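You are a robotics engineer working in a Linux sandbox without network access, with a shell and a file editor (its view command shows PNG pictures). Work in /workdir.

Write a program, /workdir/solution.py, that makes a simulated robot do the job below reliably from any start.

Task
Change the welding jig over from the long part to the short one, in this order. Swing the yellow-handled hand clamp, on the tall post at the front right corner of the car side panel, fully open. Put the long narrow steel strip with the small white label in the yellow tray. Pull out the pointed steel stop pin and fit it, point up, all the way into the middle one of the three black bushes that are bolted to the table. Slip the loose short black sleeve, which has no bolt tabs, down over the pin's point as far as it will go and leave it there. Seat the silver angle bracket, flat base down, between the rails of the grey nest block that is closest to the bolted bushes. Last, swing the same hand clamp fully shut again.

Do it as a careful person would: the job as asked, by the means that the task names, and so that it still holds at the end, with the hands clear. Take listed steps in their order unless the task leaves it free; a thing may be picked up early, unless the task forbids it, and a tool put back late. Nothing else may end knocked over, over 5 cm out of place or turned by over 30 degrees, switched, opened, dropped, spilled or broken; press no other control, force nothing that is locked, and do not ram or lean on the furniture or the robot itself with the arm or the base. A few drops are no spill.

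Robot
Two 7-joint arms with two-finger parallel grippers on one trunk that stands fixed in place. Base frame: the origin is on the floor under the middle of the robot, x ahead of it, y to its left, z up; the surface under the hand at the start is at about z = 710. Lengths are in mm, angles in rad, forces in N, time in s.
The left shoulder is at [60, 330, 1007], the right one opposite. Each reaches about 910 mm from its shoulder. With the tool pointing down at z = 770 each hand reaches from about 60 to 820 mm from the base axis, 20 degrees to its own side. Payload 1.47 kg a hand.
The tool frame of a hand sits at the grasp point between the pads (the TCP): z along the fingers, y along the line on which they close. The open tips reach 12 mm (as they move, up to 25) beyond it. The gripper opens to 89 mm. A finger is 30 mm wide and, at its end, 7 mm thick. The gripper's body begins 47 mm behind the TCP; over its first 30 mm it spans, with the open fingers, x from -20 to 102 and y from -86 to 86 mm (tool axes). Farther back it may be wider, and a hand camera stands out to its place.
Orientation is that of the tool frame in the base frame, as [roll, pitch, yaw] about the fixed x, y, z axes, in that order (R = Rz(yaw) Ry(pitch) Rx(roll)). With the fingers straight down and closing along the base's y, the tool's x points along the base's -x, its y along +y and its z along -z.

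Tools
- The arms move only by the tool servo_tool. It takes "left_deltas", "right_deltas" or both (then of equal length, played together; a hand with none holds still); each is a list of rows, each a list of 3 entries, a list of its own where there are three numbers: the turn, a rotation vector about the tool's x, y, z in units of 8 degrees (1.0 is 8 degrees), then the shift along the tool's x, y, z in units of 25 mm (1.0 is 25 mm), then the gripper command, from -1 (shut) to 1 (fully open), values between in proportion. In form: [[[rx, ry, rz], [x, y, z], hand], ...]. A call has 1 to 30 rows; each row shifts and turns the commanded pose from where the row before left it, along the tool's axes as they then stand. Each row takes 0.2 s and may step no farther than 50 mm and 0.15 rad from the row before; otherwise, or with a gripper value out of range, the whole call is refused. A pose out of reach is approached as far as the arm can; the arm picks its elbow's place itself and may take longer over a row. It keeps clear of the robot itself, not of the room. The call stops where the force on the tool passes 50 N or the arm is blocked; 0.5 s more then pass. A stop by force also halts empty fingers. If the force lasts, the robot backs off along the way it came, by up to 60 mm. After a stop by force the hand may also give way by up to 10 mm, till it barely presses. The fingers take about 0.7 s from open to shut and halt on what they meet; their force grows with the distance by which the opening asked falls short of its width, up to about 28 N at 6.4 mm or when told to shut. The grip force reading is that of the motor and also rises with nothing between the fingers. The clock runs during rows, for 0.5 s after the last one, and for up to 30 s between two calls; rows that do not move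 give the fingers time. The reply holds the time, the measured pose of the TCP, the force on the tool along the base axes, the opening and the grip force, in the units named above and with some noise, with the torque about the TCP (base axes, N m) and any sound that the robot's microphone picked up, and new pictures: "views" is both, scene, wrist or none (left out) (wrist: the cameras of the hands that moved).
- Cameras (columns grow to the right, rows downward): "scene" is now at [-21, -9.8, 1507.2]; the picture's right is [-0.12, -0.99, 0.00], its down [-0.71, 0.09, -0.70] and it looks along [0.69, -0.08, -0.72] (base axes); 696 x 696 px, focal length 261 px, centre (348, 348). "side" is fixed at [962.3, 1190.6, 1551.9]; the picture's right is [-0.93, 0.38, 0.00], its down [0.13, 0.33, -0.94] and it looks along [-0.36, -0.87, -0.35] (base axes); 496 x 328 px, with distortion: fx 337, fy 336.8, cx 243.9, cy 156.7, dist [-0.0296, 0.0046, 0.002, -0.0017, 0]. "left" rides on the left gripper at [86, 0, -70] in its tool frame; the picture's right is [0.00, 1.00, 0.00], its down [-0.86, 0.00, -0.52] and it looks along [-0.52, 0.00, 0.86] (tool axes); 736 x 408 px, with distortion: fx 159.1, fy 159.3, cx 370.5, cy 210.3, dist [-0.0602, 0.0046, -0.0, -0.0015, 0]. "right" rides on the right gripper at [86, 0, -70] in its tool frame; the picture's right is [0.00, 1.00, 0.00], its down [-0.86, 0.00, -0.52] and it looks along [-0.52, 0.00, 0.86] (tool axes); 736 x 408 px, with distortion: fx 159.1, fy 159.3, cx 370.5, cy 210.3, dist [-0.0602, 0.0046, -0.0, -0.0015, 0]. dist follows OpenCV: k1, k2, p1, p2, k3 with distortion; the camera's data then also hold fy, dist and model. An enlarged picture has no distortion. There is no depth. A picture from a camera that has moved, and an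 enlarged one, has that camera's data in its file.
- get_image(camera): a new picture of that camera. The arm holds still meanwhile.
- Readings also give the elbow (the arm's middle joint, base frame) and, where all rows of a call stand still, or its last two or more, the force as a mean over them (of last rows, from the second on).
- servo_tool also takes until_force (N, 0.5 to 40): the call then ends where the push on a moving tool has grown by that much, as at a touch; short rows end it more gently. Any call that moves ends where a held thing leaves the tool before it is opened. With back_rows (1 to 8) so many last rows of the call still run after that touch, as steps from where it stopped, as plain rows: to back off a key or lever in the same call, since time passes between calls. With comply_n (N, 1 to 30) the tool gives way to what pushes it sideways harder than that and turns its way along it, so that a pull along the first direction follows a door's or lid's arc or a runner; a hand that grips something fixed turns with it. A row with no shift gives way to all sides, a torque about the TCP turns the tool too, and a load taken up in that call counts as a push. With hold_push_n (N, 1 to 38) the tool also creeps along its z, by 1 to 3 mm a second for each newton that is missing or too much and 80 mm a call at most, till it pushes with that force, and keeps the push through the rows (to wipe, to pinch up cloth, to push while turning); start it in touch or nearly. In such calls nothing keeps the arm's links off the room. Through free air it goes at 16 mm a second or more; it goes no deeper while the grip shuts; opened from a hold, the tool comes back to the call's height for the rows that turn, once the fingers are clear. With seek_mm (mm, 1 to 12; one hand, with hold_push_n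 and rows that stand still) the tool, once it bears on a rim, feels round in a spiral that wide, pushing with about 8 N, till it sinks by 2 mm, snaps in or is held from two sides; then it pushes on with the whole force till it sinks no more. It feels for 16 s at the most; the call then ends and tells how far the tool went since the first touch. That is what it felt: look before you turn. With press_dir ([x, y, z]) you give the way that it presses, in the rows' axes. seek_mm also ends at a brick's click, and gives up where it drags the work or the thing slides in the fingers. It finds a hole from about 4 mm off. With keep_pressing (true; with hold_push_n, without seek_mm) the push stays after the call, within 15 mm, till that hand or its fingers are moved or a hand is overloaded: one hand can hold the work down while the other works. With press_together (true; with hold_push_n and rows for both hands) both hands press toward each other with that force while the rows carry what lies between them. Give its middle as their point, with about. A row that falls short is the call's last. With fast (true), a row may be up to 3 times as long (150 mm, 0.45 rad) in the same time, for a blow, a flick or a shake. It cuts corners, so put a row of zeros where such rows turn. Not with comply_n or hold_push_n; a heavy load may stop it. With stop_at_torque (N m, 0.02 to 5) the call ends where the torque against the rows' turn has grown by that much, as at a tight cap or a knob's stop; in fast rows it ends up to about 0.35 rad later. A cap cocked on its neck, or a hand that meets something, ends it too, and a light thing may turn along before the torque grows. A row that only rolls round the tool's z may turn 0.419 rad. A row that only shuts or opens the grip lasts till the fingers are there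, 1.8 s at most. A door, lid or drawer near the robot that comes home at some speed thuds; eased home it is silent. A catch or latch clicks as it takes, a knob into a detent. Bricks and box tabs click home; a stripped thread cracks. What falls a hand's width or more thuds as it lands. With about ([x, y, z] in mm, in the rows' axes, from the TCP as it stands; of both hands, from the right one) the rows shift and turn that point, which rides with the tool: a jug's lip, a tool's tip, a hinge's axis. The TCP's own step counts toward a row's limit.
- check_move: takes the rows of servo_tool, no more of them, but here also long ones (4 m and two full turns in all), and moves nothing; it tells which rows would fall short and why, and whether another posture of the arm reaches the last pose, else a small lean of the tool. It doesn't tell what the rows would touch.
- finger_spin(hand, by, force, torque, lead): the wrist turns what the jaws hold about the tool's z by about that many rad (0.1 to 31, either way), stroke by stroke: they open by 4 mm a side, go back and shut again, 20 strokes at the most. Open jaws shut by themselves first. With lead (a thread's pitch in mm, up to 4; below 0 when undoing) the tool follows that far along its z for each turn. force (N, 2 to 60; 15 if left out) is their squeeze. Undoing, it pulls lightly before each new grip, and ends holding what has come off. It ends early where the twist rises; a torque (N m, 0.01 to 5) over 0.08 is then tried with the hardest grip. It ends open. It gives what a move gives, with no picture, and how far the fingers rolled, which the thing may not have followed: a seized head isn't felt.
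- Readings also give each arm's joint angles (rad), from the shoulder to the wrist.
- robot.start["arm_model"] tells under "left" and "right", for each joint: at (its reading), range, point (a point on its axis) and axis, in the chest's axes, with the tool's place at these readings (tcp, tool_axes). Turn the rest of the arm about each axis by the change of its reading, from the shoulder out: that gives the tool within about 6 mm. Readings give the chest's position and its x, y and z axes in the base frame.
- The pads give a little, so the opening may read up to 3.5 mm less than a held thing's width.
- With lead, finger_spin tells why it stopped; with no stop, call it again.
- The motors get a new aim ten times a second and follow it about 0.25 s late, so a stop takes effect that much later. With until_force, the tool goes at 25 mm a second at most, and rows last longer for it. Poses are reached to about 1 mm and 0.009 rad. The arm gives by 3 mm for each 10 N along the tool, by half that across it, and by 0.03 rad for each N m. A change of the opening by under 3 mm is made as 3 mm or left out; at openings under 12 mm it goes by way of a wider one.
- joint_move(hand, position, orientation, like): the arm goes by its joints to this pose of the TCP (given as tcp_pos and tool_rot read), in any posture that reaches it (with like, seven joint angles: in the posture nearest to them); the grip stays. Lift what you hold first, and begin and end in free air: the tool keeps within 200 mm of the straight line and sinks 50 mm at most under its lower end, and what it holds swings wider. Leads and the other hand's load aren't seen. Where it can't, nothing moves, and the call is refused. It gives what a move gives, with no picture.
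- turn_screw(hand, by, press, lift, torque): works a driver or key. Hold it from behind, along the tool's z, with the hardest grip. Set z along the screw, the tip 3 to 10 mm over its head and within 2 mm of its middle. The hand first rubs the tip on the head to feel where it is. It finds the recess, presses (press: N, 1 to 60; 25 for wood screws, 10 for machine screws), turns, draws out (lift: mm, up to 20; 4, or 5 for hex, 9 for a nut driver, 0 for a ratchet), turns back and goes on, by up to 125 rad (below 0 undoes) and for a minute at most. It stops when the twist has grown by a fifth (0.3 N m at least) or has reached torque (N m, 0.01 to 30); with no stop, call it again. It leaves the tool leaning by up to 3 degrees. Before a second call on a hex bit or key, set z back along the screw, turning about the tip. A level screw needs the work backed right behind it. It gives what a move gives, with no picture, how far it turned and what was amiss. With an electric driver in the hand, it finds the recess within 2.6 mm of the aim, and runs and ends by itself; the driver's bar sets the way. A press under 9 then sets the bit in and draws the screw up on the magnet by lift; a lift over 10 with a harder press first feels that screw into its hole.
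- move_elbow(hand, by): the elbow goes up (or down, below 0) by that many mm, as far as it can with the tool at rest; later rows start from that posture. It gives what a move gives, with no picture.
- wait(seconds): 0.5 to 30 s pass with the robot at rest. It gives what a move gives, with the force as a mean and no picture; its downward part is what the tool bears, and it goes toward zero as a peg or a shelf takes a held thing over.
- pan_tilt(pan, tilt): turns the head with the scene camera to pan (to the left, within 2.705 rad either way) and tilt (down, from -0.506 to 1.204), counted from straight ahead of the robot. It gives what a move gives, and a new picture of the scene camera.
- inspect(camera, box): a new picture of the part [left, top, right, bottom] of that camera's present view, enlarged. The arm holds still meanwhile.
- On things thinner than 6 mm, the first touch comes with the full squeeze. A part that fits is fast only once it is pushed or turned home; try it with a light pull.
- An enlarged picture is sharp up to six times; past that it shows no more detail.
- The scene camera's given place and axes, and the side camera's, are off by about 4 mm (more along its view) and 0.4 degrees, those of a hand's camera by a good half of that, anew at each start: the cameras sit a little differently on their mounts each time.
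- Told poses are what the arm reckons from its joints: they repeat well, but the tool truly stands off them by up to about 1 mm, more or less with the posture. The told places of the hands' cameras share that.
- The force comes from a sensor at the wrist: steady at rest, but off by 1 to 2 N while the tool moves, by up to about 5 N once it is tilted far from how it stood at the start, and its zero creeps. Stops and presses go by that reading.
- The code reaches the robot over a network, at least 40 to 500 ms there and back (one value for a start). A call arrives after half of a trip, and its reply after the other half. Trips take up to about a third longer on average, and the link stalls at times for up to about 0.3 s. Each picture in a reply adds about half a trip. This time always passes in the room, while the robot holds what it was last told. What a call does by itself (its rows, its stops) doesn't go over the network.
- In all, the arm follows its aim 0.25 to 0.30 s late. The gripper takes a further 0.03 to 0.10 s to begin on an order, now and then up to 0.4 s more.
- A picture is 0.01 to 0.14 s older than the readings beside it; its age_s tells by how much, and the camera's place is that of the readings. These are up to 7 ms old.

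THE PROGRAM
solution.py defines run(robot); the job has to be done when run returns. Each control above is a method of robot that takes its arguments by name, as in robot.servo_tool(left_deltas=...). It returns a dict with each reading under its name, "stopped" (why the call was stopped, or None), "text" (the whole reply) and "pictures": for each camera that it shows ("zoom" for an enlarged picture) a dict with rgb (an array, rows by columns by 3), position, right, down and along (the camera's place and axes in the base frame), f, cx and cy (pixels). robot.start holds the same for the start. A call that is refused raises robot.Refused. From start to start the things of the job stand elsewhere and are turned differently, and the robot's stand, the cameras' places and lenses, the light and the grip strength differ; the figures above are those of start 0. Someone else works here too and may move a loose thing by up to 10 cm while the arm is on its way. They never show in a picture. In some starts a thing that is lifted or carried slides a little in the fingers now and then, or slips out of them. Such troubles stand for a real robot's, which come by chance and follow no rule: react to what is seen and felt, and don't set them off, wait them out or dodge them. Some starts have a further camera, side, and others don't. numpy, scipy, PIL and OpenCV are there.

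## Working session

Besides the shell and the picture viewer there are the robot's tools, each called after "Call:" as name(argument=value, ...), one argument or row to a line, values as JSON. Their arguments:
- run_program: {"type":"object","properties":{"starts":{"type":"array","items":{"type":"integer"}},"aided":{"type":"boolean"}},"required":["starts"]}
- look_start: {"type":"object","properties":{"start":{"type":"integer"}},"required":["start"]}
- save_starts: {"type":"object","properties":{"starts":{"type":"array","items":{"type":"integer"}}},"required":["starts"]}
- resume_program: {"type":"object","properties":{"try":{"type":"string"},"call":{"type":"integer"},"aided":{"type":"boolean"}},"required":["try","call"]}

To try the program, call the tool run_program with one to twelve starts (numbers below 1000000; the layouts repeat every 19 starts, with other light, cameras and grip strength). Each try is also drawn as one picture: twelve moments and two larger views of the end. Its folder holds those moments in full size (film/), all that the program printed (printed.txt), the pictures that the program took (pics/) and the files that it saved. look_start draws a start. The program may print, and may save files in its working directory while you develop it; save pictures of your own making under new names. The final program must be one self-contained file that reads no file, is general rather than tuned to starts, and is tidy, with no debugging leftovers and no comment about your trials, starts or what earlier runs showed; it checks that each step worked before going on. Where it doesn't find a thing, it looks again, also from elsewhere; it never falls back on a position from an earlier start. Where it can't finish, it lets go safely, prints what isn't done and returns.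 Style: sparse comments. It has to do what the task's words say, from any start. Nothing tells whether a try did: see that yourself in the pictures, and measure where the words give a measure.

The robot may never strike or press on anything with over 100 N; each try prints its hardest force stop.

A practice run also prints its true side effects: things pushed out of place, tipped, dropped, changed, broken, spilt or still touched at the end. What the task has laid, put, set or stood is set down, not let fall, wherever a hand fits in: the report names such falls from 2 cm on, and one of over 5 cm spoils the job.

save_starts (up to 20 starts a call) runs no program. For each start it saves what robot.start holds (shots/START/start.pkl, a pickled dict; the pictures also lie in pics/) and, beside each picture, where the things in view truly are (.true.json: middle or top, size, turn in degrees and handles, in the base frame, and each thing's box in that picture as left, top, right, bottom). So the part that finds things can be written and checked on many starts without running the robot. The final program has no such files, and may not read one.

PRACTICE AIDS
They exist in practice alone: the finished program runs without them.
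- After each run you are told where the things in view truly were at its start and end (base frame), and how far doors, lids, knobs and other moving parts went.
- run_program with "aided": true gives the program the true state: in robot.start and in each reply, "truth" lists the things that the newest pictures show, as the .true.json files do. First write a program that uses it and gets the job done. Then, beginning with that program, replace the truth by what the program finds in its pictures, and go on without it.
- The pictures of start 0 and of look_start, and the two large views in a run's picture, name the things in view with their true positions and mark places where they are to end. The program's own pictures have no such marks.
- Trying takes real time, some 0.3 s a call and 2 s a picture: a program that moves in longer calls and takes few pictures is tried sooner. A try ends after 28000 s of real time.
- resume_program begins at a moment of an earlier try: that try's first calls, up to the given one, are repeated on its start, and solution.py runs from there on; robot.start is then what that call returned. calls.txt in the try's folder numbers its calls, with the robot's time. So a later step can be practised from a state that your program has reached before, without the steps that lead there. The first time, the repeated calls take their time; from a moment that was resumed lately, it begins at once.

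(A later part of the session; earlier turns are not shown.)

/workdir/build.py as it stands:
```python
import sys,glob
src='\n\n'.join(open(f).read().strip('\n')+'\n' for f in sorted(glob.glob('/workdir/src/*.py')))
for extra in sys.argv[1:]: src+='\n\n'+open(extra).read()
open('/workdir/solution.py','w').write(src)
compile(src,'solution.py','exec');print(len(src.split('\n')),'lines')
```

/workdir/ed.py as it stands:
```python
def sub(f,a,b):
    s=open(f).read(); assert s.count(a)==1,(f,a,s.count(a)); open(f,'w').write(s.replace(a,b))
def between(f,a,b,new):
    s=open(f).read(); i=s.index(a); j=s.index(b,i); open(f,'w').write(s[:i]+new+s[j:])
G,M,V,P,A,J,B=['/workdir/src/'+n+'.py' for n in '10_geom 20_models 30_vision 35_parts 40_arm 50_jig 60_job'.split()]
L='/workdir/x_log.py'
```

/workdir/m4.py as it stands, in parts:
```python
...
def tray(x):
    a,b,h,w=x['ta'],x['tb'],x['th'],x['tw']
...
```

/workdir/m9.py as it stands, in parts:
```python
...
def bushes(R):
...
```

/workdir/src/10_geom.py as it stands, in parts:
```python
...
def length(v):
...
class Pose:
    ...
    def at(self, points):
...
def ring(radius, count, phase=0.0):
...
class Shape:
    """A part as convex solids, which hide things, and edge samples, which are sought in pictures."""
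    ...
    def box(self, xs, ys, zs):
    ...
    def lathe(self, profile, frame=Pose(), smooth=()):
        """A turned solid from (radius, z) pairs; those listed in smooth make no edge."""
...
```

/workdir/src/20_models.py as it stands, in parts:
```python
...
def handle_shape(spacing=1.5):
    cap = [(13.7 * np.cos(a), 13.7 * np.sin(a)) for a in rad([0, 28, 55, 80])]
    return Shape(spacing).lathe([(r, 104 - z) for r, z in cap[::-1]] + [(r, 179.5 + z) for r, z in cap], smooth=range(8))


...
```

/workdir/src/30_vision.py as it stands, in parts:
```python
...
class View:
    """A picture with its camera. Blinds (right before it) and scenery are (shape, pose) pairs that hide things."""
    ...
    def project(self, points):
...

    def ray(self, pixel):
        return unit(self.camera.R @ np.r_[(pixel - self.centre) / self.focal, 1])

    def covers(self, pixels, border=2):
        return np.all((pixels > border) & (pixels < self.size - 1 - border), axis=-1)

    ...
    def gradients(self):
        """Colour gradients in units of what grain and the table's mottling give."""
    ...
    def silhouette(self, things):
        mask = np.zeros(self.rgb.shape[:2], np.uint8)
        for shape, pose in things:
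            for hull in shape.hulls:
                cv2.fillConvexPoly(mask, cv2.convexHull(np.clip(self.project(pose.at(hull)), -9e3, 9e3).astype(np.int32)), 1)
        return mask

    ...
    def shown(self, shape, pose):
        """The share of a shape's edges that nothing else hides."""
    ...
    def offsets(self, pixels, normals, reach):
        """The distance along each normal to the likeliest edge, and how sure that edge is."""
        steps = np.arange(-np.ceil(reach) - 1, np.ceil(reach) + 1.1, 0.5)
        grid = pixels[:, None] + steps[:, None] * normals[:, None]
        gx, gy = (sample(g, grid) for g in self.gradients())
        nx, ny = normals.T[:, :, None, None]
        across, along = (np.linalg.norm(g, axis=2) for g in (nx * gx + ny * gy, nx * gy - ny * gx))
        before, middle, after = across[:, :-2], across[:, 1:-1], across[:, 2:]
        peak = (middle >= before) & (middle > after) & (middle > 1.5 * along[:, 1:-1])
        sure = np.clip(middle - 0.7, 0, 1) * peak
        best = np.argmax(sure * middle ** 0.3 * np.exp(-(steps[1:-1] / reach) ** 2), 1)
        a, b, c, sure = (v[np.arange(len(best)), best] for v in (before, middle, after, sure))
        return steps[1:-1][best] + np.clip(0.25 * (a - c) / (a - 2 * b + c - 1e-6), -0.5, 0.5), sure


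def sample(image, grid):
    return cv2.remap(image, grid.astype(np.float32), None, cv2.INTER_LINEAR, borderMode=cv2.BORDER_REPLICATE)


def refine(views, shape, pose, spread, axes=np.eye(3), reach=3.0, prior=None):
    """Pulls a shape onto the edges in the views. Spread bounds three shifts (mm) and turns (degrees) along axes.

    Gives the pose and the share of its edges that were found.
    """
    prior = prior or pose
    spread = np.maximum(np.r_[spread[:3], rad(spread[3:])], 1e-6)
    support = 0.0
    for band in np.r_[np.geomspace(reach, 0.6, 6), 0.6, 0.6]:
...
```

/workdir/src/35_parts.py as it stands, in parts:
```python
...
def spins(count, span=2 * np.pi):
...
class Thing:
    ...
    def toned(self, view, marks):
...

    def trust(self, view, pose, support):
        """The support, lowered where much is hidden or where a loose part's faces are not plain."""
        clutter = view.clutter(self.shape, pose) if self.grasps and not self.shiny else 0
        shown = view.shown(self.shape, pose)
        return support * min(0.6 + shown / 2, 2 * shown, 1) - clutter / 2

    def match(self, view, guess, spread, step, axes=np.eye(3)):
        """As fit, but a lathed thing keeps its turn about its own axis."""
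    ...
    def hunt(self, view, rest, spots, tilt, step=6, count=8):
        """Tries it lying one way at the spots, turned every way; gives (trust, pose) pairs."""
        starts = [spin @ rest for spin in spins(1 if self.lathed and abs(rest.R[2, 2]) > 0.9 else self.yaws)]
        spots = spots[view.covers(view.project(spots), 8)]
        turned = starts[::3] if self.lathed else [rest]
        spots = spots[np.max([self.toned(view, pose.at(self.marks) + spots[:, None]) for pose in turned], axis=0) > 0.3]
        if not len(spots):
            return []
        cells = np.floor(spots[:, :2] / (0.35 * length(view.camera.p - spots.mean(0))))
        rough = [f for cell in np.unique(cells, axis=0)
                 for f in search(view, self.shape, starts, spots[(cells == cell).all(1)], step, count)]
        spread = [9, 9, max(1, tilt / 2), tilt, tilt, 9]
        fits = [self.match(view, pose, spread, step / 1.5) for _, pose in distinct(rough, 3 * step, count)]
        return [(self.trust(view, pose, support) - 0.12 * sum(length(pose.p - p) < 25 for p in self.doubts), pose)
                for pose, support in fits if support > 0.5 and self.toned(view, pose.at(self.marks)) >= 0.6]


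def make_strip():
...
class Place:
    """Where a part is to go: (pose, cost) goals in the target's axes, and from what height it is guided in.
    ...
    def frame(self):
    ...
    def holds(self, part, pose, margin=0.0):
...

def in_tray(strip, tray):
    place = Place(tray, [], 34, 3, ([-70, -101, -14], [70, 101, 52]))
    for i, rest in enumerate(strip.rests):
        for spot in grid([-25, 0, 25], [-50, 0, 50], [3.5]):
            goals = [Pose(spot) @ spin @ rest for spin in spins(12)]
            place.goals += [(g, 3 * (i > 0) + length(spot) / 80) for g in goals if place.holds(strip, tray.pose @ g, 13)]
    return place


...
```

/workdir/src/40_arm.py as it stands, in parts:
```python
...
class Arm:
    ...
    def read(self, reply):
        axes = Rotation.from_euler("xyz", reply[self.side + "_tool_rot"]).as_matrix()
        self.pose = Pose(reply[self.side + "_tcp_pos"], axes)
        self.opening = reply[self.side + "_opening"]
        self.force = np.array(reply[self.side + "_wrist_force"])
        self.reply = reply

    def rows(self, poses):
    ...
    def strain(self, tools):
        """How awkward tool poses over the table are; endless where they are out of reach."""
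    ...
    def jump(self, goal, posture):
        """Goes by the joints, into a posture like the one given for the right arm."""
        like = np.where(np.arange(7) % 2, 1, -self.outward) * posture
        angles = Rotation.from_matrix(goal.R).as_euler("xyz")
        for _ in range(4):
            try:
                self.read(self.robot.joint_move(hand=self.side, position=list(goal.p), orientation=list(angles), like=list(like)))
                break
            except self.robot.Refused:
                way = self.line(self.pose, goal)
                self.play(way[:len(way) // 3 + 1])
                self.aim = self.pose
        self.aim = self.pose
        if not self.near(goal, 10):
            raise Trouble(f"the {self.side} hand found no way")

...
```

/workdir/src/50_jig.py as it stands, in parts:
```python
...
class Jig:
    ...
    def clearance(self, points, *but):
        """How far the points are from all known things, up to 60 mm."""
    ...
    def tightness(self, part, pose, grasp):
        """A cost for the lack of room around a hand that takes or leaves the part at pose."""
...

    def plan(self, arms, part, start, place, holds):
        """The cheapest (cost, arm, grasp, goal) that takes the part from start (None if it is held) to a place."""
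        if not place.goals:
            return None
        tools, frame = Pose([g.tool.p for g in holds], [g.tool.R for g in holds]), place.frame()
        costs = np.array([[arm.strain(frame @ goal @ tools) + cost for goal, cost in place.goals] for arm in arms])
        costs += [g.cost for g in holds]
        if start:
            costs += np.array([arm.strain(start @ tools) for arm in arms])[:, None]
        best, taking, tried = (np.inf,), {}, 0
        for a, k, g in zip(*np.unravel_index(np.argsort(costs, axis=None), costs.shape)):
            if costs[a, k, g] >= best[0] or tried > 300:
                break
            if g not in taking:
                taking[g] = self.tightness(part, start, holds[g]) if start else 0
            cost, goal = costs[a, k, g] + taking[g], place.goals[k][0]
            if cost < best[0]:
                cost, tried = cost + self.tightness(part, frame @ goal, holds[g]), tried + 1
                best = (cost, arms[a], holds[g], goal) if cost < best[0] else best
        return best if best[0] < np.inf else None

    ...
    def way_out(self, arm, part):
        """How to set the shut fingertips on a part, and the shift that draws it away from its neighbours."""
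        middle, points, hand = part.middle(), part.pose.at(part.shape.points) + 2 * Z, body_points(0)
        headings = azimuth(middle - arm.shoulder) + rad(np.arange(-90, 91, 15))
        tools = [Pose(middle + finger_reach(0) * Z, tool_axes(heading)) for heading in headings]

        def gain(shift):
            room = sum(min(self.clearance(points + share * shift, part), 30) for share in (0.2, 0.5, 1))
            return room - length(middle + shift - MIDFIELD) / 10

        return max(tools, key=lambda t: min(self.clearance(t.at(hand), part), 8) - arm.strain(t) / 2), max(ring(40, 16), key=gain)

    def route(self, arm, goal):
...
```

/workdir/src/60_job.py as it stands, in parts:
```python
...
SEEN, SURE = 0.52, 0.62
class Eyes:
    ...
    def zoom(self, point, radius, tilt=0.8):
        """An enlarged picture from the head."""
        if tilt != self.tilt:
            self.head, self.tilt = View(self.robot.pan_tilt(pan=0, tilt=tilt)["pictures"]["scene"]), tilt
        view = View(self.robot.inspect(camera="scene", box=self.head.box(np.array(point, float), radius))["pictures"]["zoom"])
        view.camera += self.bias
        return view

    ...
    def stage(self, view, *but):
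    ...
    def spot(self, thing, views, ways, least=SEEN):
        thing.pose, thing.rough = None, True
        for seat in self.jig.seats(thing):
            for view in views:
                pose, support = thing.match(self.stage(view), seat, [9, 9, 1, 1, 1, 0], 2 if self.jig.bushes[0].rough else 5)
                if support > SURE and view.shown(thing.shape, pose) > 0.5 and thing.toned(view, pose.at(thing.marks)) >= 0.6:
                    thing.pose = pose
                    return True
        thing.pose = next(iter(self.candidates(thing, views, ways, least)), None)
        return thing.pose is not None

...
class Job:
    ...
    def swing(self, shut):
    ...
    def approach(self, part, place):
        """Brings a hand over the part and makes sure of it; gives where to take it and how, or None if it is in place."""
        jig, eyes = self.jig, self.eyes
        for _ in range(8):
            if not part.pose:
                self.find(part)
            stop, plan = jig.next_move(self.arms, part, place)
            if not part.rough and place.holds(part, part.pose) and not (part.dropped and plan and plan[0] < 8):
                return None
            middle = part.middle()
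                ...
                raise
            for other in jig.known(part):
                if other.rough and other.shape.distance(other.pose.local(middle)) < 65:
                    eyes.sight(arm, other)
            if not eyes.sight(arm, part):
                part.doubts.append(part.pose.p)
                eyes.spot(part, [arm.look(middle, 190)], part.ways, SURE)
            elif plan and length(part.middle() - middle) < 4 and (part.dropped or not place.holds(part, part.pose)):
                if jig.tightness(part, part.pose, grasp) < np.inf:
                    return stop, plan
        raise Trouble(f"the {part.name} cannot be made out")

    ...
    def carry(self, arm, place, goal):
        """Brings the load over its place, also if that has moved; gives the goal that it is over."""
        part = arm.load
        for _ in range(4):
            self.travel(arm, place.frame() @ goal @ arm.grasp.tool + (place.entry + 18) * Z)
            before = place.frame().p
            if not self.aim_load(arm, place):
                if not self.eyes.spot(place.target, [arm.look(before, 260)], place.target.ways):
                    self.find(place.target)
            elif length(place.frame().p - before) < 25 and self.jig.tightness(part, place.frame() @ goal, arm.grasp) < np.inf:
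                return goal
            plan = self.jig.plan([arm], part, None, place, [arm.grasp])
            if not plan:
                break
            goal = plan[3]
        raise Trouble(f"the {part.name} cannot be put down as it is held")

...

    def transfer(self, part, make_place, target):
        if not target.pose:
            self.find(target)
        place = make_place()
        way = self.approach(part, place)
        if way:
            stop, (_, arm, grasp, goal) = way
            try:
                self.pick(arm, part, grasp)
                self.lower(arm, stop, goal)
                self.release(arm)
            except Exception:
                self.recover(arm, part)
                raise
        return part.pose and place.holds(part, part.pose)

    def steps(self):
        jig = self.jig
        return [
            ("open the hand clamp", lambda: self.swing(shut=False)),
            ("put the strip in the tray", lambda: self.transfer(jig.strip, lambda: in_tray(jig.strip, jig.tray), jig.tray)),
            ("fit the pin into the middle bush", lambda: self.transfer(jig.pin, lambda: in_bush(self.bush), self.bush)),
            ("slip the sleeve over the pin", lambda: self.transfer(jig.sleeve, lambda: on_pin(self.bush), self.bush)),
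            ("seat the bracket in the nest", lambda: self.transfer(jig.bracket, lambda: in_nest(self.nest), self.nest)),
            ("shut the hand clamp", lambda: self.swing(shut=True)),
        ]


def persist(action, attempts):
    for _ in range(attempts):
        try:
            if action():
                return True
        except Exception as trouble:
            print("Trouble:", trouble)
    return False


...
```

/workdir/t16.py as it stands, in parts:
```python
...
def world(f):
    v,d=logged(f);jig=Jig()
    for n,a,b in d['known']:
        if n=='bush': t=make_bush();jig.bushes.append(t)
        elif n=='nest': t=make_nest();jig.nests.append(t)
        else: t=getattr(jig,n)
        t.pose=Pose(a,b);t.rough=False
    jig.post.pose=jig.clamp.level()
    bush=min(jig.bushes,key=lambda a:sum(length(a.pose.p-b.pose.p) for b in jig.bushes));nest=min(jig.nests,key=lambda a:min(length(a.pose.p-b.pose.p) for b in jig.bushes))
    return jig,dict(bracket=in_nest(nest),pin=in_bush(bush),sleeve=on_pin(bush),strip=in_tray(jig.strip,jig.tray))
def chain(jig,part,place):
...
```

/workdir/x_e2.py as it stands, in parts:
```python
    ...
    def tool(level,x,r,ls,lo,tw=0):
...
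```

```bash
cd /workdir && python3 - <<'EOF'
from ed import *
between(V,'    def ray(self','    def covers(','')
sub(V,'''        grid = pixels[:, None] + steps[:, None] * normals[:, None]
        gx, gy = (sample(g, grid) for g in self.gradients())
''','''        lines = (pixels[:, None] + steps[:, None] * normals[:, None]).astype(np.float32)
        gx, gy = (cv2.remap(g, lines, None, cv2.INTER_LINEAR, borderMode=cv2.BORDER_REPLICATE) for g in self.gradients())
''')
between(V,'def sample(image','def refine(','')
sub(V,'''        gx, gy = (cv2.remap(g, lines, None, cv2.INTER_LINEAR, borderMode=cv2.BORDER_REPLICATE) for g in self.gradients())
''','''        gx, gy = (cv2.remap(g, lines, None, cv2.INTER_LINEAR, borderMode=cv2.BORDER_REPLICATE)
                  for g in self.gradients())
''')
sub(V,'''                cv2.fillConvexPoly(mask, cv2.convexHull(np.clip(self.project(pose.at(hull)), -9e3, 9e3).astype(np.int32)), 1)
''','''                pixels = np.clip(self.project(pose.at(hull)), -9e3, 9e3).astype(np.int32)
                cv2.fillConvexPoly(mask, cv2.convexHull(pixels), 1)
''')
sub(M,'''    return Shape(spacing).lathe([(r, 104 - z) for r, z in cap[::-1]] + [(r, 179.5 + z) for r, z in cap], smooth=range(8))
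''','''    profile = [(r, 104 - z) for r, z in cap[::-1]] + [(r, 179.5 + z) for r, z in cap]
    return Shape(spacing).lathe(profile, smooth=range(8))
''')
sub(P,'''            goals = [Pose(spot) @ spin @ rest for spin in spins(12)]
            place.goals += [(g, 3 * (i > 0) + length(spot) / 80) for g in goals if place.holds(strip, tray.pose @ g, 13)]
''','''            goals, cost = [Pose(spot) @ spin @ rest for spin in spins(12)], 3 * (i > 0) + length(spot) / 80
            place.goals += [(goal, cost) for goal in goals if place.holds(strip, tray.pose @ goal, 13)]
''')
sub(A,'''        like = np.where(np.arange(7) % 2, 1, -self.outward) * posture
        angles = Rotation.from_matrix(goal.R).as_euler("xyz")
''','''        like = list(np.where(np.arange(7) % 2, 1, -self.outward) * posture)
        angles = list(Rotation.from_matrix(goal.R).as_euler("xyz"))
''')
sub(A,'orientation=list(angles), like=list(like))','orientation=angles, like=like)')
sub(A,'''        self.force = np.array(reply[self.side + "_wrist_force"])
        self.reply = reply
''','')
sub(J,'''        return max(tools, key=lambda t: min(self.clearance(t.at(hand), part), 8) - arm.strain(t) / 2), max(ring(40, 16), key=gain)
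''','''        tool = max(tools, key=lambda tool: min(self.clearance(tool.at(hand), part), 8) - arm.strain(tool) / 2)
        return tool, max(ring(40, 16), key=gain)
''')
sub(B,'''        view = View(self.robot.inspect(camera="scene", box=self.head.box(np.array(point, float), radius))["pictures"]["zoom"])
''','''        box = self.head.box(np.array(point, float), radius)
        view = View(self.robot.inspect(camera="scene", box=box)["pictures"]["zoom"])
''')
sub(B,'''                pose, support = thing.match(self.stage(view), seat, [9, 9, 1, 1, 1, 0], 2 if self.jig.bushes[0].rough else 5)
                if support > SURE and view.shown(thing.shape, pose) > 0.5 and thing.toned(view, pose.at(thing.marks)) >= 0.6:
''','''                step = 2 if self.jig.bushes[0].rough else 5
                pose, support = thing.match(self.stage(view), seat, [9, 9, 1, 1, 1, 0], step)
                if support > SURE and view.shown(thing.shape, pose) > 0.5 and thing.in_tone(view, pose):
''')
sub(P,'''    def trust(self''','''    def in_tone(self, view, pose):
        return self.toned(view, pose.at(self.marks)) >= 0.6

    def trust(self''')
sub(P,'support > 0.5 and self.toned(view, pose.at(self.marks)) >= 0.6]','support > 0.5 and self.in_tone(view, pose)]')
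sub(B,'gives where to take it and how, or None if it is in place.','gives the stop and plan, or None if it is in place.')
sub(B,'''            elif length(place.frame().p - before) < 25 and self.jig.tightness(part, place.frame() @ goal, arm.grasp) < np.inf:
''','''            elif length(place.frame().p - before) < 25 and self.jig.roomy(part, place.frame() @ goal, arm.grasp):
''')
sub(B,'if jig.tightness(part, part.pose, grasp) < np.inf:','if jig.roomy(part, part.pose, grasp):')
sub(J,'''    def plan(self''','''    def roomy(self, part, pose, grasp):
        return self.tightness(part, pose, grasp) < np.inf

    def plan(self''')
between(B,'        jig = self.jig\n        return [\n','\n\n\ndef persist','''        jig, transfer = self.jig, self.transfer
        return [
            ("open the hand clamp", lambda: self.swing(shut=False)),
            ("put the strip in the tray", lambda: transfer(jig.strip, jig.tray, in_tray)),
            ("fit the pin into the middle bush", lambda: transfer(jig.pin, self.bush, in_bush)),
            ("slip the sleeve over the pin", lambda: transfer(jig.sleeve, self.bush, on_pin)),
            ("seat the bracket in the nest", lambda: transfer(jig.bracket, self.nest, in_nest)),
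            ("shut the hand clamp", lambda: self.swing(shut=True)),
        ]''')
sub(B,'def transfer(self, part, make_place, target):','def transfer(self, part, target, make_place):')
sub(B,'place = make_place()','place = make_place(target)')
sub(P,'''def in_tray(strip, tray):
    place = Place(''','''def in_tray(tray):
    strip, place = make_strip(), Place(''')
sub(L,"_sup=[]\n","_sup=[]\n_wrap(Arm,'read',lambda s,r,rep:(setattr(s,'reply',rep),setattr(s,'force',np.array(rep[s.side+'_wrist_force']))))\n")
sub('/workdir/t16.py','in_tray(jig.strip,jig.tray)','in_tray(jig.tray)')
EOF
python3 build.py; awk 'length>120{print FILENAME": "FNR": "length": "$0}' src/*.py; python3 t16.py | head -5; python3 t17.py 027_start4; sed -n '/def spot(self, thing/,/def notice/p' src/60_job.py
```

```text
1470 lines
026_start9/031_bracket
   28.4 left w 80 lean 0 head -1 -> 0 -90 [360.  116.  739.1] s 5
   20.1 left w 80 lean 60 head -90 -> 30 -135 [361.1 121.1 735. ] s 5
   1.8 left w 2.9 lean 0 head -45 -> 0 90 [527.5 340.3 779.9] s 0
026_start9/032_spot_bracket
027_start4/002_strip True old  0.2 -0.2  0.8 9.6 new [ 1.  -0.3 -1.1] 10.9 true tilt 10
027_start4/019_pin True old -0.3  0.7 -2.4 95.8 new [0.4 0.  0.1] 98.0 true tilt 98
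027_start4/022_pin True old  0.  -0.  -1.5 94.4 new [0.4 0.3 0.2] 98.0 true tilt 98
    def spot(self, thing, views, ways, least=SEEN):
        thing.pose, thing.rough = None, True
        for seat in self.jig.seats(thing):
            for view in views:
                step = 2 if self.jig.bushes[0].rough else 5
                pose, support = thing.match(self.stage(view), seat, [9, 9, 1, 1, 1, 0], step)
                if support > SURE and view.shown(thing.shape, pose) > 0.5 and thing.in_tone(view, pose):
                    thing.pose = pose
                    return True
        thing.pose = next(iter(self.candidates(thing, views, ways, least)), None)
        return thing.pose is not None

    def notice_moves(self, thing, views):
```

Call:
run_program(
  starts=[100,101,102,103,104,105,106,107],
)

```text
start 100: the program ran to its end; ended at 297 s after 143 calls; force stops 0; side effects: none; picture: runs/028_start100/film.png
truly, at the start (base frame, mm): front right hand clamp middle [773.0, -68.0, 1195.0], turned to -0.0 degrees (shut 0.0, open 75.0); test coupon middle [555.0, 323.0, 760.0], turned -90.0 degrees; pin tray middle [312.0, -152.0, 727.0], turned 27.0 degrees; locating pin middle [530.0, -280.0, 750.0], turned -90.0 degrees; middle pin bush top [530.0, 100.0, 710.0], turned -90.0 degrees; spare bush middle [351.0, 33.0, 725.0], turned 29.0 degrees; gusset bracket middle [342.0, 223.0, 728.0], turned -72.0 degrees; right bracket nest top [550.0, 340.0, 740.0], turned -90.0 degrees
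truly, at the end (base frame, mm): front right hand clamp middle [773.0, -68.0, 1195.0], turned to 0.1 degrees (shut 0.0, open 75.0); test coupon middle [313.0, -152.0, 726.0], turned 147.0 degrees; pin tray middle [312.0, -152.0, 727.0], turned 27.0 degrees; locating pin middle [529.0, 100.0, 750.0], turned -45.0 degrees; middle pin bush top [530.0, 100.0, 710.0], turned -90.0 degrees; spare bush middle [531.0, 100.0, 789.0], turned 61.0 degrees; gusset bracket middle [551.0, 340.0, 758.0], turned 90.0 degrees; right bracket nest top [550.0, 340.0, 740.0], turned -90.0 degrees
truly, parts that move: front right hand clamp turns from 0 (shut) to 75 (open) degrees: -0 at the start, -0 to 75 on the way, 0.1 at the end; side hand clamp turns from 0 (shut) to 75 (open) degrees: -0 at the start, -0 to -0 on the way, -0 at the end
Done: open the hand clamp
Done: put the strip in the tray
Done: fit the pin into the middle bush
Done: slip the sleeve over the pin
Done: seat the bracket in the nest
Done: shut the hand clamp

start 101: the program ran to its end; ended at 299 s after 137 calls; force stops 0; side effects: none; picture: runs/028_start101/film.png
truly, at the start (base frame, mm): front right hand clamp middle [823.0, -118.0, 1195.0], turned to -0.0 degrees (shut 0.0, open 75.0); test coupon middle [605.0, 273.0, 760.0], turned -90.0 degrees; pin tray middle [310.0, 8.0, 727.0], turned -179.0 degrees; locating pin middle [580.0, -330.0, 750.0], turned -90.0 degrees; middle pin bush top [580.0, 50.0, 710.0], turned -90.0 degrees; spare bush middle [446.0, 58.0, 725.0], turned 41.0 degrees; gusset bracket middle [471.0, 236.0, 728.0], turned 128.0 degrees; right bracket nest top [600.0, 290.0, 740.0], turned -90.0 degrees
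truly, at the end (base frame, mm): front right hand clamp middle [823.0, -118.0, 1195.0], turned to 0.1 degrees (shut 0.0, open 75.0); test coupon middle [311.0, 6.0, 726.0], turned -120.0 degrees; pin tray middle [310.0, 8.0, 727.0], turned -179.0 degrees; locating pin middle [580.0, 49.0, 750.0], turned -59.0 degrees; middle pin bush top [580.0, 50.0, 710.0], turned -90.0 degrees; spare bush middle [581.0, 49.0, 790.0], turned 41.0 degrees; gusset bracket middle [601.0, 289.0, 758.0], turned 90.0 degrees; right bracket nest top [600.0, 290.0, 740.0], turned -90.0 degrees
truly, parts that move: front right hand clamp turns from 0 (shut) to 75 (open) degrees: -0 at the start, -0 to 75 on the way, 0.1 at the end
Done: open the hand clamp
Done: put the strip in the tray
Done: fit the pin into the middle bush
Done: slip the sleeve over the pin
Done: seat the bracket in the nest
Done: shut the hand clamp

start 102: the program ran to its end; ended at 372 s after 216 calls; force stops 0; side effects: none; picture: runs/028_start102/film.png
truly, at the start (base frame, mm): front right hand clamp middle [823.0, -118.0, 1195.0], turned to -0.0 degrees (shut 0.0, open 75.0); test coupon middle [605.0, 273.0, 760.0], turned -90.0 degrees; pin tray middle [316.0, -104.0, 727.0], turned -8.0 degrees; locating pin middle [580.0, -330.0, 750.0], turned -90.0 degrees; middle pin bush top [580.0, 50.0, 710.0], turned -90.0 degrees; spare bush middle [378.0, 109.0, 725.0], turned -70.0 degrees; gusset bracket middle [394.0, 211.0, 728.0], turned -142.0 degrees; right bracket nest top [600.0, 290.0, 740.0], turned -90.0 degrees
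truly, at the end (base frame, mm): front right hand clamp middle [823.0, -118.0, 1195.0], turned to 0.1 degrees (shut 0.0, open 75.0); test coupon middle [317.0, -105.0, 726.0], turned -127.0 degrees; pin tray middle [316.0, -104.0, 727.0], turned -8.0 degrees; locating pin middle [580.0, 49.0, 750.0], turned -59.0 degrees; middle pin bush top [580.0, 50.0, 710.0], turned -90.0 degrees; spare bush middle [580.0, 49.0, 790.0], turned -15.0 degrees; gusset bracket middle [600.0, 290.0, 758.0], turned 90.0 degrees; right bracket nest top [600.0, 290.0, 740.0], turned -90.0 degrees
truly, parts that move: front right hand clamp turns from 0 (shut) to 75 (open) degrees: -0 at the start, -0 to 75 on the way, 0.1 at the end
Done: open the hand clamp
Done: put the strip in the tray
Done: fit the pin into the middle bush
Trouble: the left hand did not get there (stopped in row 10 (left hand): the held thing left the tool; the commanded pose is now the measured one)
Trouble: the left hand did not get there (stopped in row 4 (left hand): the held thing left the tool; the commanded pose is now the measured one)
Done: slip the sleeve over the pin
Done: seat the bracket in the nest
Done: shut the hand clamp

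start 103: the program ran to its end; ended at 358 s after 209 calls; force stops 0; side effects: none; picture: runs/028_start103/film.png
truly, at the start (base frame, mm): front right hand clamp middle [773.0, -118.0, 1195.0], turned to -0.0 degrees (shut 0.0, open 75.0); test coupon middle [555.0, 273.0, 760.0], turned -90.0 degrees; pin tray middle [297.0, -322.0, 727.0], turned -7.0 degrees; locating pin middle [530.0, -330.0, 750.0], turned -90.0 degrees; middle pin bush top [530.0, 50.0, 710.0], turned -90.0 degrees; spare bush middle [408.0, -2.0, 725.0], turned 35.0 degrees; gusset bracket middle [404.0, 229.0, 728.0], turned 150.0 degrees; right bracket nest top [550.0, 290.0, 740.0], turned -90.0 degrees
truly, at the end (base frame, mm): front right hand clamp middle [773.0, -118.0, 1195.0], turned to -0.0 degrees (shut 0.0, open 75.0); test coupon middle [298.0, -322.0, 726.0], turned 112.0 degrees; pin tray middle [297.0, -322.0, 727.0], turned -7.0 degrees; locating pin middle [530.0, 51.0, 750.0], turned -45.0 degrees; middle pin bush top [530.0, 50.0, 710.0], turned -90.0 degrees; spare bush middle [530.0, 50.0, 790.0], turned 35.0 degrees; gusset bracket middle [551.0, 290.0, 758.0], turned 90.0 degrees; right bracket nest top [550.0, 290.0, 740.0], turned -90.0 degrees
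truly, parts that move: front right hand clamp turns from 0 (shut) to 75 (open) degrees: -0 at the start, -0 to 75 on the way, -0 at the end; side hand clamp turns from 0 (shut) to 75 (open) degrees: -0 at the start, -0 to -0 on the way, -0 at the end
Done: open the hand clamp
Done: put the strip in the tray
Done: fit the pin into the middle bush
Trouble: the fingers missed the sleeve
Done: slip the sleeve over the pin
Done: seat the bracket in the nest
Done: shut the hand clamp

start 104: the program ran to its end; ended at 269 s after 160 calls; force stops 0; side effects: none; picture: runs/028_start104/film.png
truly, at the start (base frame, mm): front right hand clamp middle [773.0, -68.0, 1195.0], turned to -0.0 degrees (shut 0.0, open 75.0); test coupon middle [555.0, 323.0, 760.0], turned -90.0 degrees; pin tray middle [379.0, -89.0, 727.0], turned -3.0 degrees; locating pin middle [530.0, -280.0, 750.0], turned -90.0 degrees; middle pin bush top [530.0, 100.0, 710.0], turned -90.0 degrees; spare bush middle [368.0, 83.0, 725.0], turned -89.0 degrees; gusset bracket middle [351.0, 327.0, 728.0], turned -180.0 degrees; right bracket nest top [550.0, 340.0, 740.0], turned -90.0 degrees
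truly, at the end (base frame, mm): front right hand clamp middle [773.0, -68.0, 1195.0], turned to 0.1 degrees (shut 0.0, open 75.0); test coupon middle [380.0, -90.0, 726.0], turned -123.0 degrees; pin tray middle [379.0, -89.0, 727.0], turned -3.0 degrees; locating pin middle [530.0, 101.0, 750.0], turned -44.0 degrees; middle pin bush top [530.0, 100.0, 710.0], turned -90.0 degrees; spare bush middle [530.0, 101.0, 790.0], turned -89.0 degrees; gusset bracket middle [551.0, 341.0, 758.0], turned 89.0 degrees; right bracket nest top [550.0, 340.0, 740.0], turned -90.0 degrees
truly, parts that move: front right hand clamp turns from 0 (shut) to 75 (open) degrees: -0 at the start, -0 to 74.9 on the way, 0.1 at the end; side hand clamp turns from 0 (shut) to 75 (open) degrees: -0 at the start, -0 to -0 on the way, -0 at the end
Done: open the hand clamp
Done: put the strip in the tray
Done: fit the pin into the middle bush
Done: slip the sleeve over the pin
Done: seat the bracket in the nest
Done: shut the hand clamp

start 105: the program ran to its end; ended at 323 s after 145 calls; force stops 0; side effects: none; picture: runs/028_start105/film.png
truly, at the start (base frame, mm): front right hand clamp middle [773.0, -68.0, 1195.0], turned to -0.0 degrees (shut 0.0, open 75.0); test coupon middle [555.0, 323.0, 760.0], turned -90.0 degrees; pin tray middle [342.0, -248.0, 727.0], turned -92.0 degrees; locating pin middle [530.0, -280.0, 750.0], turned -90.0 degrees; middle pin bush top [530.0, 100.0, 710.0], turned -90.0 degrees; spare bush middle [373.0, 50.0, 725.0], turned -74.0 degrees; gusset bracket middle [386.0, 235.0, 728.0], turned 61.0 degrees; right bracket nest top [550.0, 340.0, 740.0], turned -90.0 degrees
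truly, at the end (base frame, mm): front right hand clamp middle [773.0, -68.0, 1195.0], turned to 0.0 degrees (shut 0.0, open 75.0); test coupon middle [342.0, -249.0, 726.0], turned 178.0 degrees; pin tray middle [342.0, -248.0, 727.0], turned -92.0 degrees; locating pin middle [530.0, 100.0, 750.0], turned -61.0 degrees; middle pin bush top [530.0, 100.0, 710.0], turned -90.0 degrees; spare bush middle [531.0, 100.0, 789.0], turned -45.0 degrees; gusset bracket middle [551.0, 341.0, 758.0], turned 90.0 degrees; right bracket nest top [550.0, 340.0, 740.0], turned -90.0 degrees
truly, parts that move: front right hand clamp turns from 0 (shut) to 75 (open) degrees: -0 at the start, -0 to 75 on the way, 0 at the end; side hand clamp turns from 0 (shut) to 75 (open) degrees: -0 at the start, -0 to -0 on the way, -0 at the end
Done: open the hand clamp
Done: put the strip in the tray
Done: fit the pin into the middle bush
Done: slip the sleeve over the pin
Done: seat the bracket in the nest
Done: shut the hand clamp

start 106: the program ran to its end; ended at 432 s after 231 calls; force stops 0; side effects: none; picture: runs/028_start106/film.png
truly, at the start (base frame, mm): front right hand clamp middle [773.0, -68.0, 1195.0], turned to -0.0 degrees (shut 0.0, open 75.0); test coupon middle [555.0, 323.0, 760.0], turned -90.0 degrees; pin tray middle [306.0, -116.0, 727.0], turned -153.0 degrees; locating pin middle [530.0, -280.0, 750.0], turned -90.0 degrees; middle pin bush top [530.0, 100.0, 710.0], turned -90.0 degrees; spare bush middle [368.0, 154.0, 725.0], turned -11.0 degrees; gusset bracket middle [362.0, 323.0, 728.0], turned 90.0 degrees; right bracket nest top [550.0, 340.0, 740.0], turned -90.0 degrees
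truly, at the end (base frame, mm): front right hand clamp middle [773.0, -68.0, 1195.0], turned to 0.0 degrees (shut 0.0, open 75.0); test coupon middle [304.0, -116.0, 726.0], turned 147.0 degrees; pin tray middle [306.0, -116.0, 727.0], turned -153.0 degrees; locating pin middle [530.0, 100.0, 750.0], turned -42.0 degrees; middle pin bush top [530.0, 100.0, 710.0], turned -90.0 degrees; spare bush middle [530.0, 100.0, 789.0], turned -24.0 degrees; gusset bracket middle [550.0, 341.0, 758.0], turned 90.0 degrees; right bracket nest top [550.0, 340.0, 740.0], turned -90.0 degrees
truly, parts that move: front right hand clamp turns from 0 (shut) to 75 (open) degrees: -0 at the start, -0 to 75 on the way, 0 at the end; side hand clamp turns from 0 (shut) to 75 (open) degrees: -0 at the start, -0 to -0 on the way, -0 at the end
Done: open the hand clamp
Done: put the strip in the tray
Done: fit the pin into the middle bush
Trouble: the sleeve did not come along
Trouble: the fingers missed the sleeve
Trouble: the right hand did not get there (stopped in row 5 (right hand): the held thing left the tool; the commanded pose is now the measured one)
Trouble: the left hand did not get there (stopped in row 8 (left hand): the held thing left the tool; the commanded pose is now the measured one)
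Trouble: the left hand did not get there (stopped in row 5 (left hand): the held thing left the tool; the commanded pose is now the measured one)
Done: slip the sleeve over the pin
Done: seat the bracket in the nest
Done: shut the hand clamp

start 107: the program ran to its end; ended at 346 s after 155 calls; force stops 0; side effects: none; picture: runs/028_start107/film.png
truly, at the start (base frame, mm): front right hand clamp middle [873.0, -68.0, 1195.0], turned to -0.0 degrees (shut 0.0, open 75.0); test coupon middle [655.0, 323.0, 760.0], turned -90.0 degrees; pin tray middle [428.0, -231.0, 727.0], turned 62.0 degrees; locating pin middle [630.0, -280.0, 750.0], turned -90.0 degrees; middle pin bush top [630.0, 100.0, 710.0], turned -90.0 degrees; spare bush middle [485.0, 66.0, 725.0], turned 105.0 degrees; gusset bracket middle [499.0, 222.0, 728.0], turned -76.0 degrees; right bracket nest top [650.0, 340.0, 740.0], turned -90.0 degrees
truly, at the end (base frame, mm): front right hand clamp middle [873.0, -68.0, 1195.0], turned to 0.0 degrees (shut 0.0, open 75.0); test coupon middle [428.0, -232.0, 726.0], turned 151.0 degrees; pin tray middle [428.0, -231.0, 727.0], turned 62.0 degrees; locating pin middle [630.0, 100.0, 750.0], turned -60.0 degrees; middle pin bush top [630.0, 100.0, 710.0], turned -90.0 degrees; spare bush middle [631.0, 100.0, 790.0], turned 105.0 degrees; gusset bracket middle [651.0, 340.0, 758.0], turned 90.0 degrees; right bracket nest top [650.0, 340.0, 740.0], turned -90.0 degrees
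truly, parts that move: front right hand clamp turns from 0 (shut) to 75 (open) degrees: -0 at the start, -0 to 75 on the way, 0 at the end
Done: open the hand clamp
Done: put the strip in the tray
Done: fit the pin into the middle bush
Done: slip the sleeve over the pin
Done: seat the bracket in the nest
Done: shut the hand clamp
```

View /workdir/runs/028_start106/film.png

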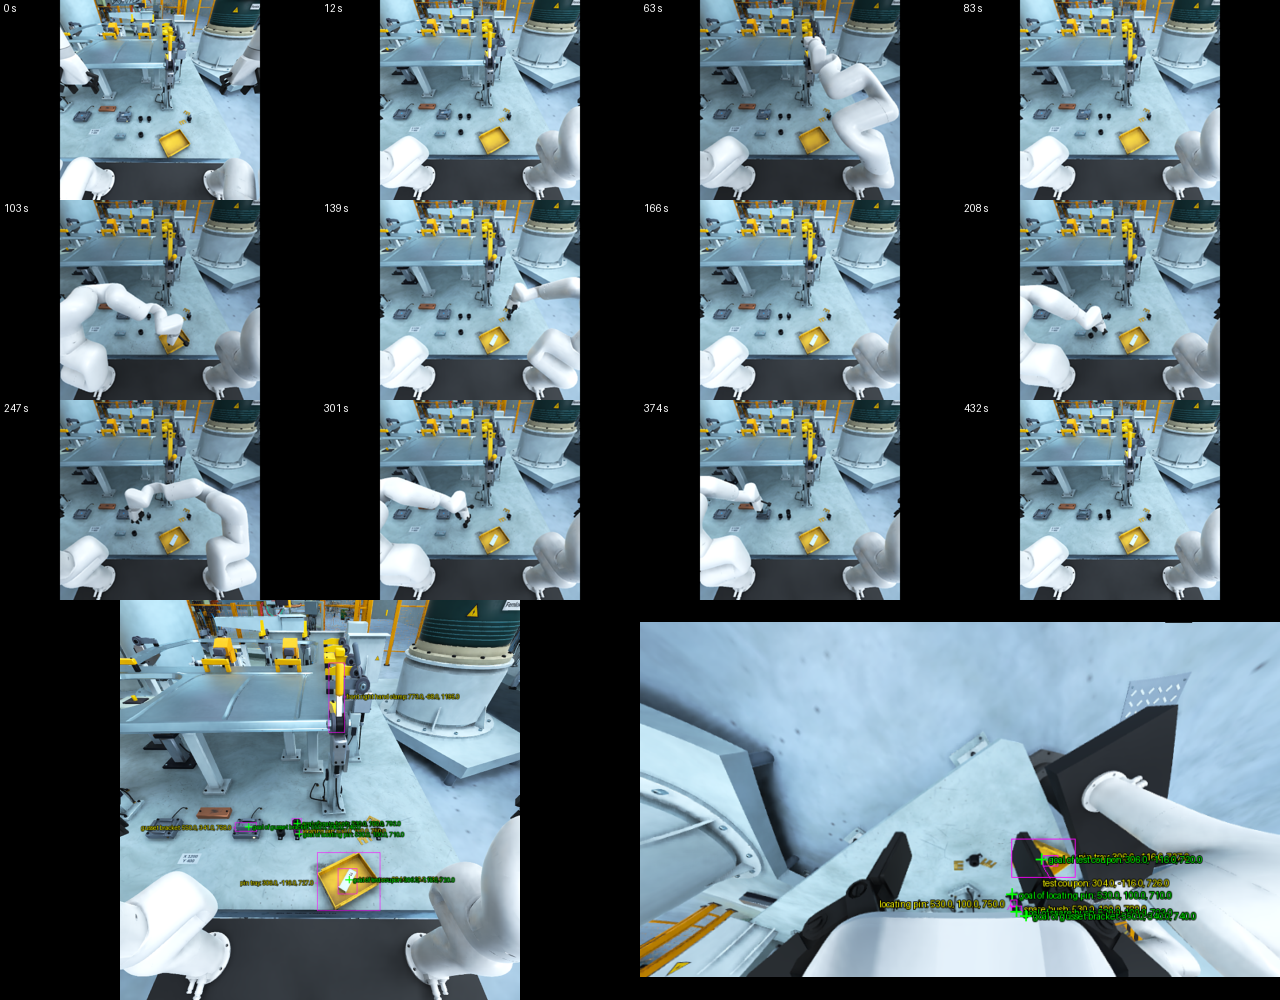

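```bash
cd /workdir; sed -n '150,162p' runs/028_start103/calls.txt | cut -c1-200; for s in 100 101 102 103 104 105 106 107; do echo $s $(grep -c "until_force" runs/028_start$s/calls.txt); done
```

```text
150 272.1 s inspect
151 273.9 s servo_tool
152 275.0 s servo_tool
153 276.1 s servo_tool
154 277.2 s servo_tool
155 278.3 s servo_tool
156 279.5 s servo_tool
157 281.0 s servo_tool
158 282.1 s servo_tool
159 283.2 s servo_tool
160 283.3 s inspect
161 284.9 s servo_tool
162 285.1 s inspect
100 0
101 0
102 0
103 0
104 0
105 0
106 0
107 0
```

```bash
cd /workdir && for s in 100 102 103 104 106 107; do echo -n "$s "; awk '{printf substr($4,1,1)}' runs/028_start$s/calls.txt; echo; done; grep -E "settle|feel 8|in hand|sight nest" runs/025_start10/log.txt | tail -28 | cut -c1-170
```

```text
100 jijipiiiisjjsiscsisssssssssisjssiisissssissisississsisssjsiisissssssisisssssssisjsissssssisisssssisissssissisisssssssssssissjsjjcsisssssssssisj
102 jijipiiiisjjsiscsisssssssssisjsiissssississississsissjssiissssssisissssssssissjsiisssssssssjiiiissiisssssssssjiiiississssssisissssssssssisissssissisisssssssisisssssssisissssssssisissssisisssssssissjsjjcsisssssssssisj
103 jijipiiiisjjsiscsissssssssisjsiisissssisssisississsisssjsiisissssssisisssssissjssissssssssjiiiississssssisisssssisissssisssisisssssssssisisssssssssisisssssssssisissssisissssisissssssssssisssjsjjcsisssssssssisj
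104 jijipiiiisjjsiscsisssssssssisjcsiisisissssisssisississsisjsiisissssssisisssssssssissjssissssssisissssssisisisssssissisisssssssssisissssssissjsjjcssisssssssssisj
106 jijipiiiisjjsiscsissssssssisjsiisissssissisississsisssjsiissssssississssssssssissjsissssssssjiiiisissssssssjiiiisiisssssssssjiiiisisssssssssjiiiissiisssssssssjiiiississssssisissssssssississssissisissssssssssisssjsjjcssisssssssssisj
107 jijipiiiisjjsiscsisssssssisjsjjcsisssssssssisjsiissssisssisississsissjsiisissssssisisssssissjsissssssisissssssisissssissisissssssssssisjsjjcssisssssssssisj
 190.5 #92 in hand sleeve [0.8, 0.83, 0.81] d [ 0.2  0.  -0.2] [0.  0.2 0. ] err [ 0.4 -0.2  0.3] tilt 0 yaw -45.0
 192.1 #93 settle [-0.4 -0.5 -0.5] [-0.   0.1  0.1]
 194.9 #94 feel 8 True left [ -0.2   0.1 -33.4] f [-0.3  0.2 -1.3] tq [0.2 0.2 0.1]
 214.9 #108 in hand bracket [0.75, 0.75, 0.74] d [ 0.6 -0.  -0.5] [ 0.1  0.1 -0.1] err [0.3 1.3 0.9] tilt 0 yaw 90.0
 214.9 #108 sight nest True [0.66] d [-0.7  0.7  0. ] [550.3 340.5 740.2] tilt 0.1 yaw -90.1 err [0.3 0.5 0.2] 024_nest
 216.8 #110 in hand bracket [0.74, 0.74, 0.58] d [ 0.2 -0.  -0.3] [ 0.1  0.2 -0.1] err [-0.7  1.1  1. ] tilt 0 yaw 90.0
 216.8 #110 sight nest True [0.66] d [-0.2 -0.2  0.1] [550.1 340.3 740.3] tilt 0.1 yaw -90.1 err [0.1 0.3 0.3] 025_nest
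 224.2 #116 settle [ 0.3  0.3 -0.1] [-0.  -0.2 -0.1]
 225.7 #117 feel 8 True left [ -0.7  -0.1 -45.6] f [ 0.  -0.5 -0.7] tq [0.2 0.2 0. ]
 227.9 #120 in hand bracket [0.72, 0.73, 0.72] d [-0.   0.1 -0.1] [ 0.1 -0.2 -0. ] err [-0.5  0.4  1.2] tilt 0 yaw 90.0
 227.9 #120 sight nest True [0.66] d [ 0.1 -0.   0. ] [550.2 340.3 740.3] tilt 0.1 yaw -90.1 err [0.2 0.3 0.3] 026_nest
 229.8 #122 in hand bracket [0.75, 0.75, 0.74] d [ 0.1 -0.  -0.1] [ 0.  0. -0.] err [0.2 0.5 1.3] tilt 0 yaw 90.0
 229.8 #122 sight nest True [0.55] d [ 1.1 -0.4 -0.2] [551.4 339.9 740.1] tilt 0.0 yaw -89.1 err [ 1.4 -0.1  0.1] 027_nest
 232.8 #124 settle [-0.1  0.1  0. ] [-0.1  0.1 -0.1]
 234.3 #125 feel 8 True left [  0.6   0.1 -46.1] f [-0.3 -0.1  0.4] tq [-0.6 -0.2  0. ]
 236.6 #128 in hand bracket [0.73, 0.73, 0.57] d [ 0.  -0.1 -0.2] [ 0.  0. -0.] err [0.3 0.7 1.7] tilt 0 yaw 91.0
 236.6 #128 sight nest True [0.66] d [-0.8  0.3  0.1] [550.6 340.2 740.2] tilt 0.1 yaw -90.0 err [0.6 0.2 0.2] 028_nest
 238.4 #130 in hand bracket [0.74, 0.74, 0.54] d [ 0. -0. -0.] [ 0.1  0.  -0. ] err [0.4 0.6 1.8] tilt 0 yaw 90.0
 238.4 #130 sight nest True [0.65] d [-0.2 -0.1  0.2] [550.4 340.1 740.4] tilt 0.1 yaw -90.0 err [0.4 0.1 0.4] 029_nest
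 245.9 #136 settle [ 0.6 -0.6  0.2] [-0.1 -0.  -0. ]
 247.5 #137 feel 8 True left [ -0.6  -1.  -45.1] f [0.  0.2 0.4] tq [-0.1 -0.5 -0.1]
 249.7 #140 in hand bracket [0.74, 0.74, 0.74] d [-0.   0.1  0. ] [ 0. -0. -0.] err [-0.4  0.5  1.7] tilt 1 yaw 90.0
 249.7 #140 sight nest True [0.67] d [-0.1  0.2 -0.2] [550.3 340.3 740.2] tilt 0.1 yaw -90.1 err [0.3 0.3 0.2] 030_nest
 251.6 #142 in hand bracket [0.73, 0.73, 0.73] d [0. 0. 0.] [ 0.  0. -0.] err [-0.4  0.5  1.1] tilt 1 yaw 90.0
 251.6 #142 sight nest True [0.62] d [-0.1  0.   0.1] [550.2 340.3 740.3] tilt 0.1 yaw -90.2 err [0.2 0.3 0.3] 031_nest
 256.9 #146 settle [-0.2 -0.2 -0.4] [ 0.1 -0.7 -0.3]
 259.4 #147 feel 8 True left [  0.2   0.9 -33.9] f [-0.1 -0.3  0.1] tq [ 0.7  0.5 -0.1]
 282.1 #163 feel 8 False left [ 0.2  0.5 -0.5] f [0.3 0.1 0. ] tq [-0.1 -0.2  0.1]
```

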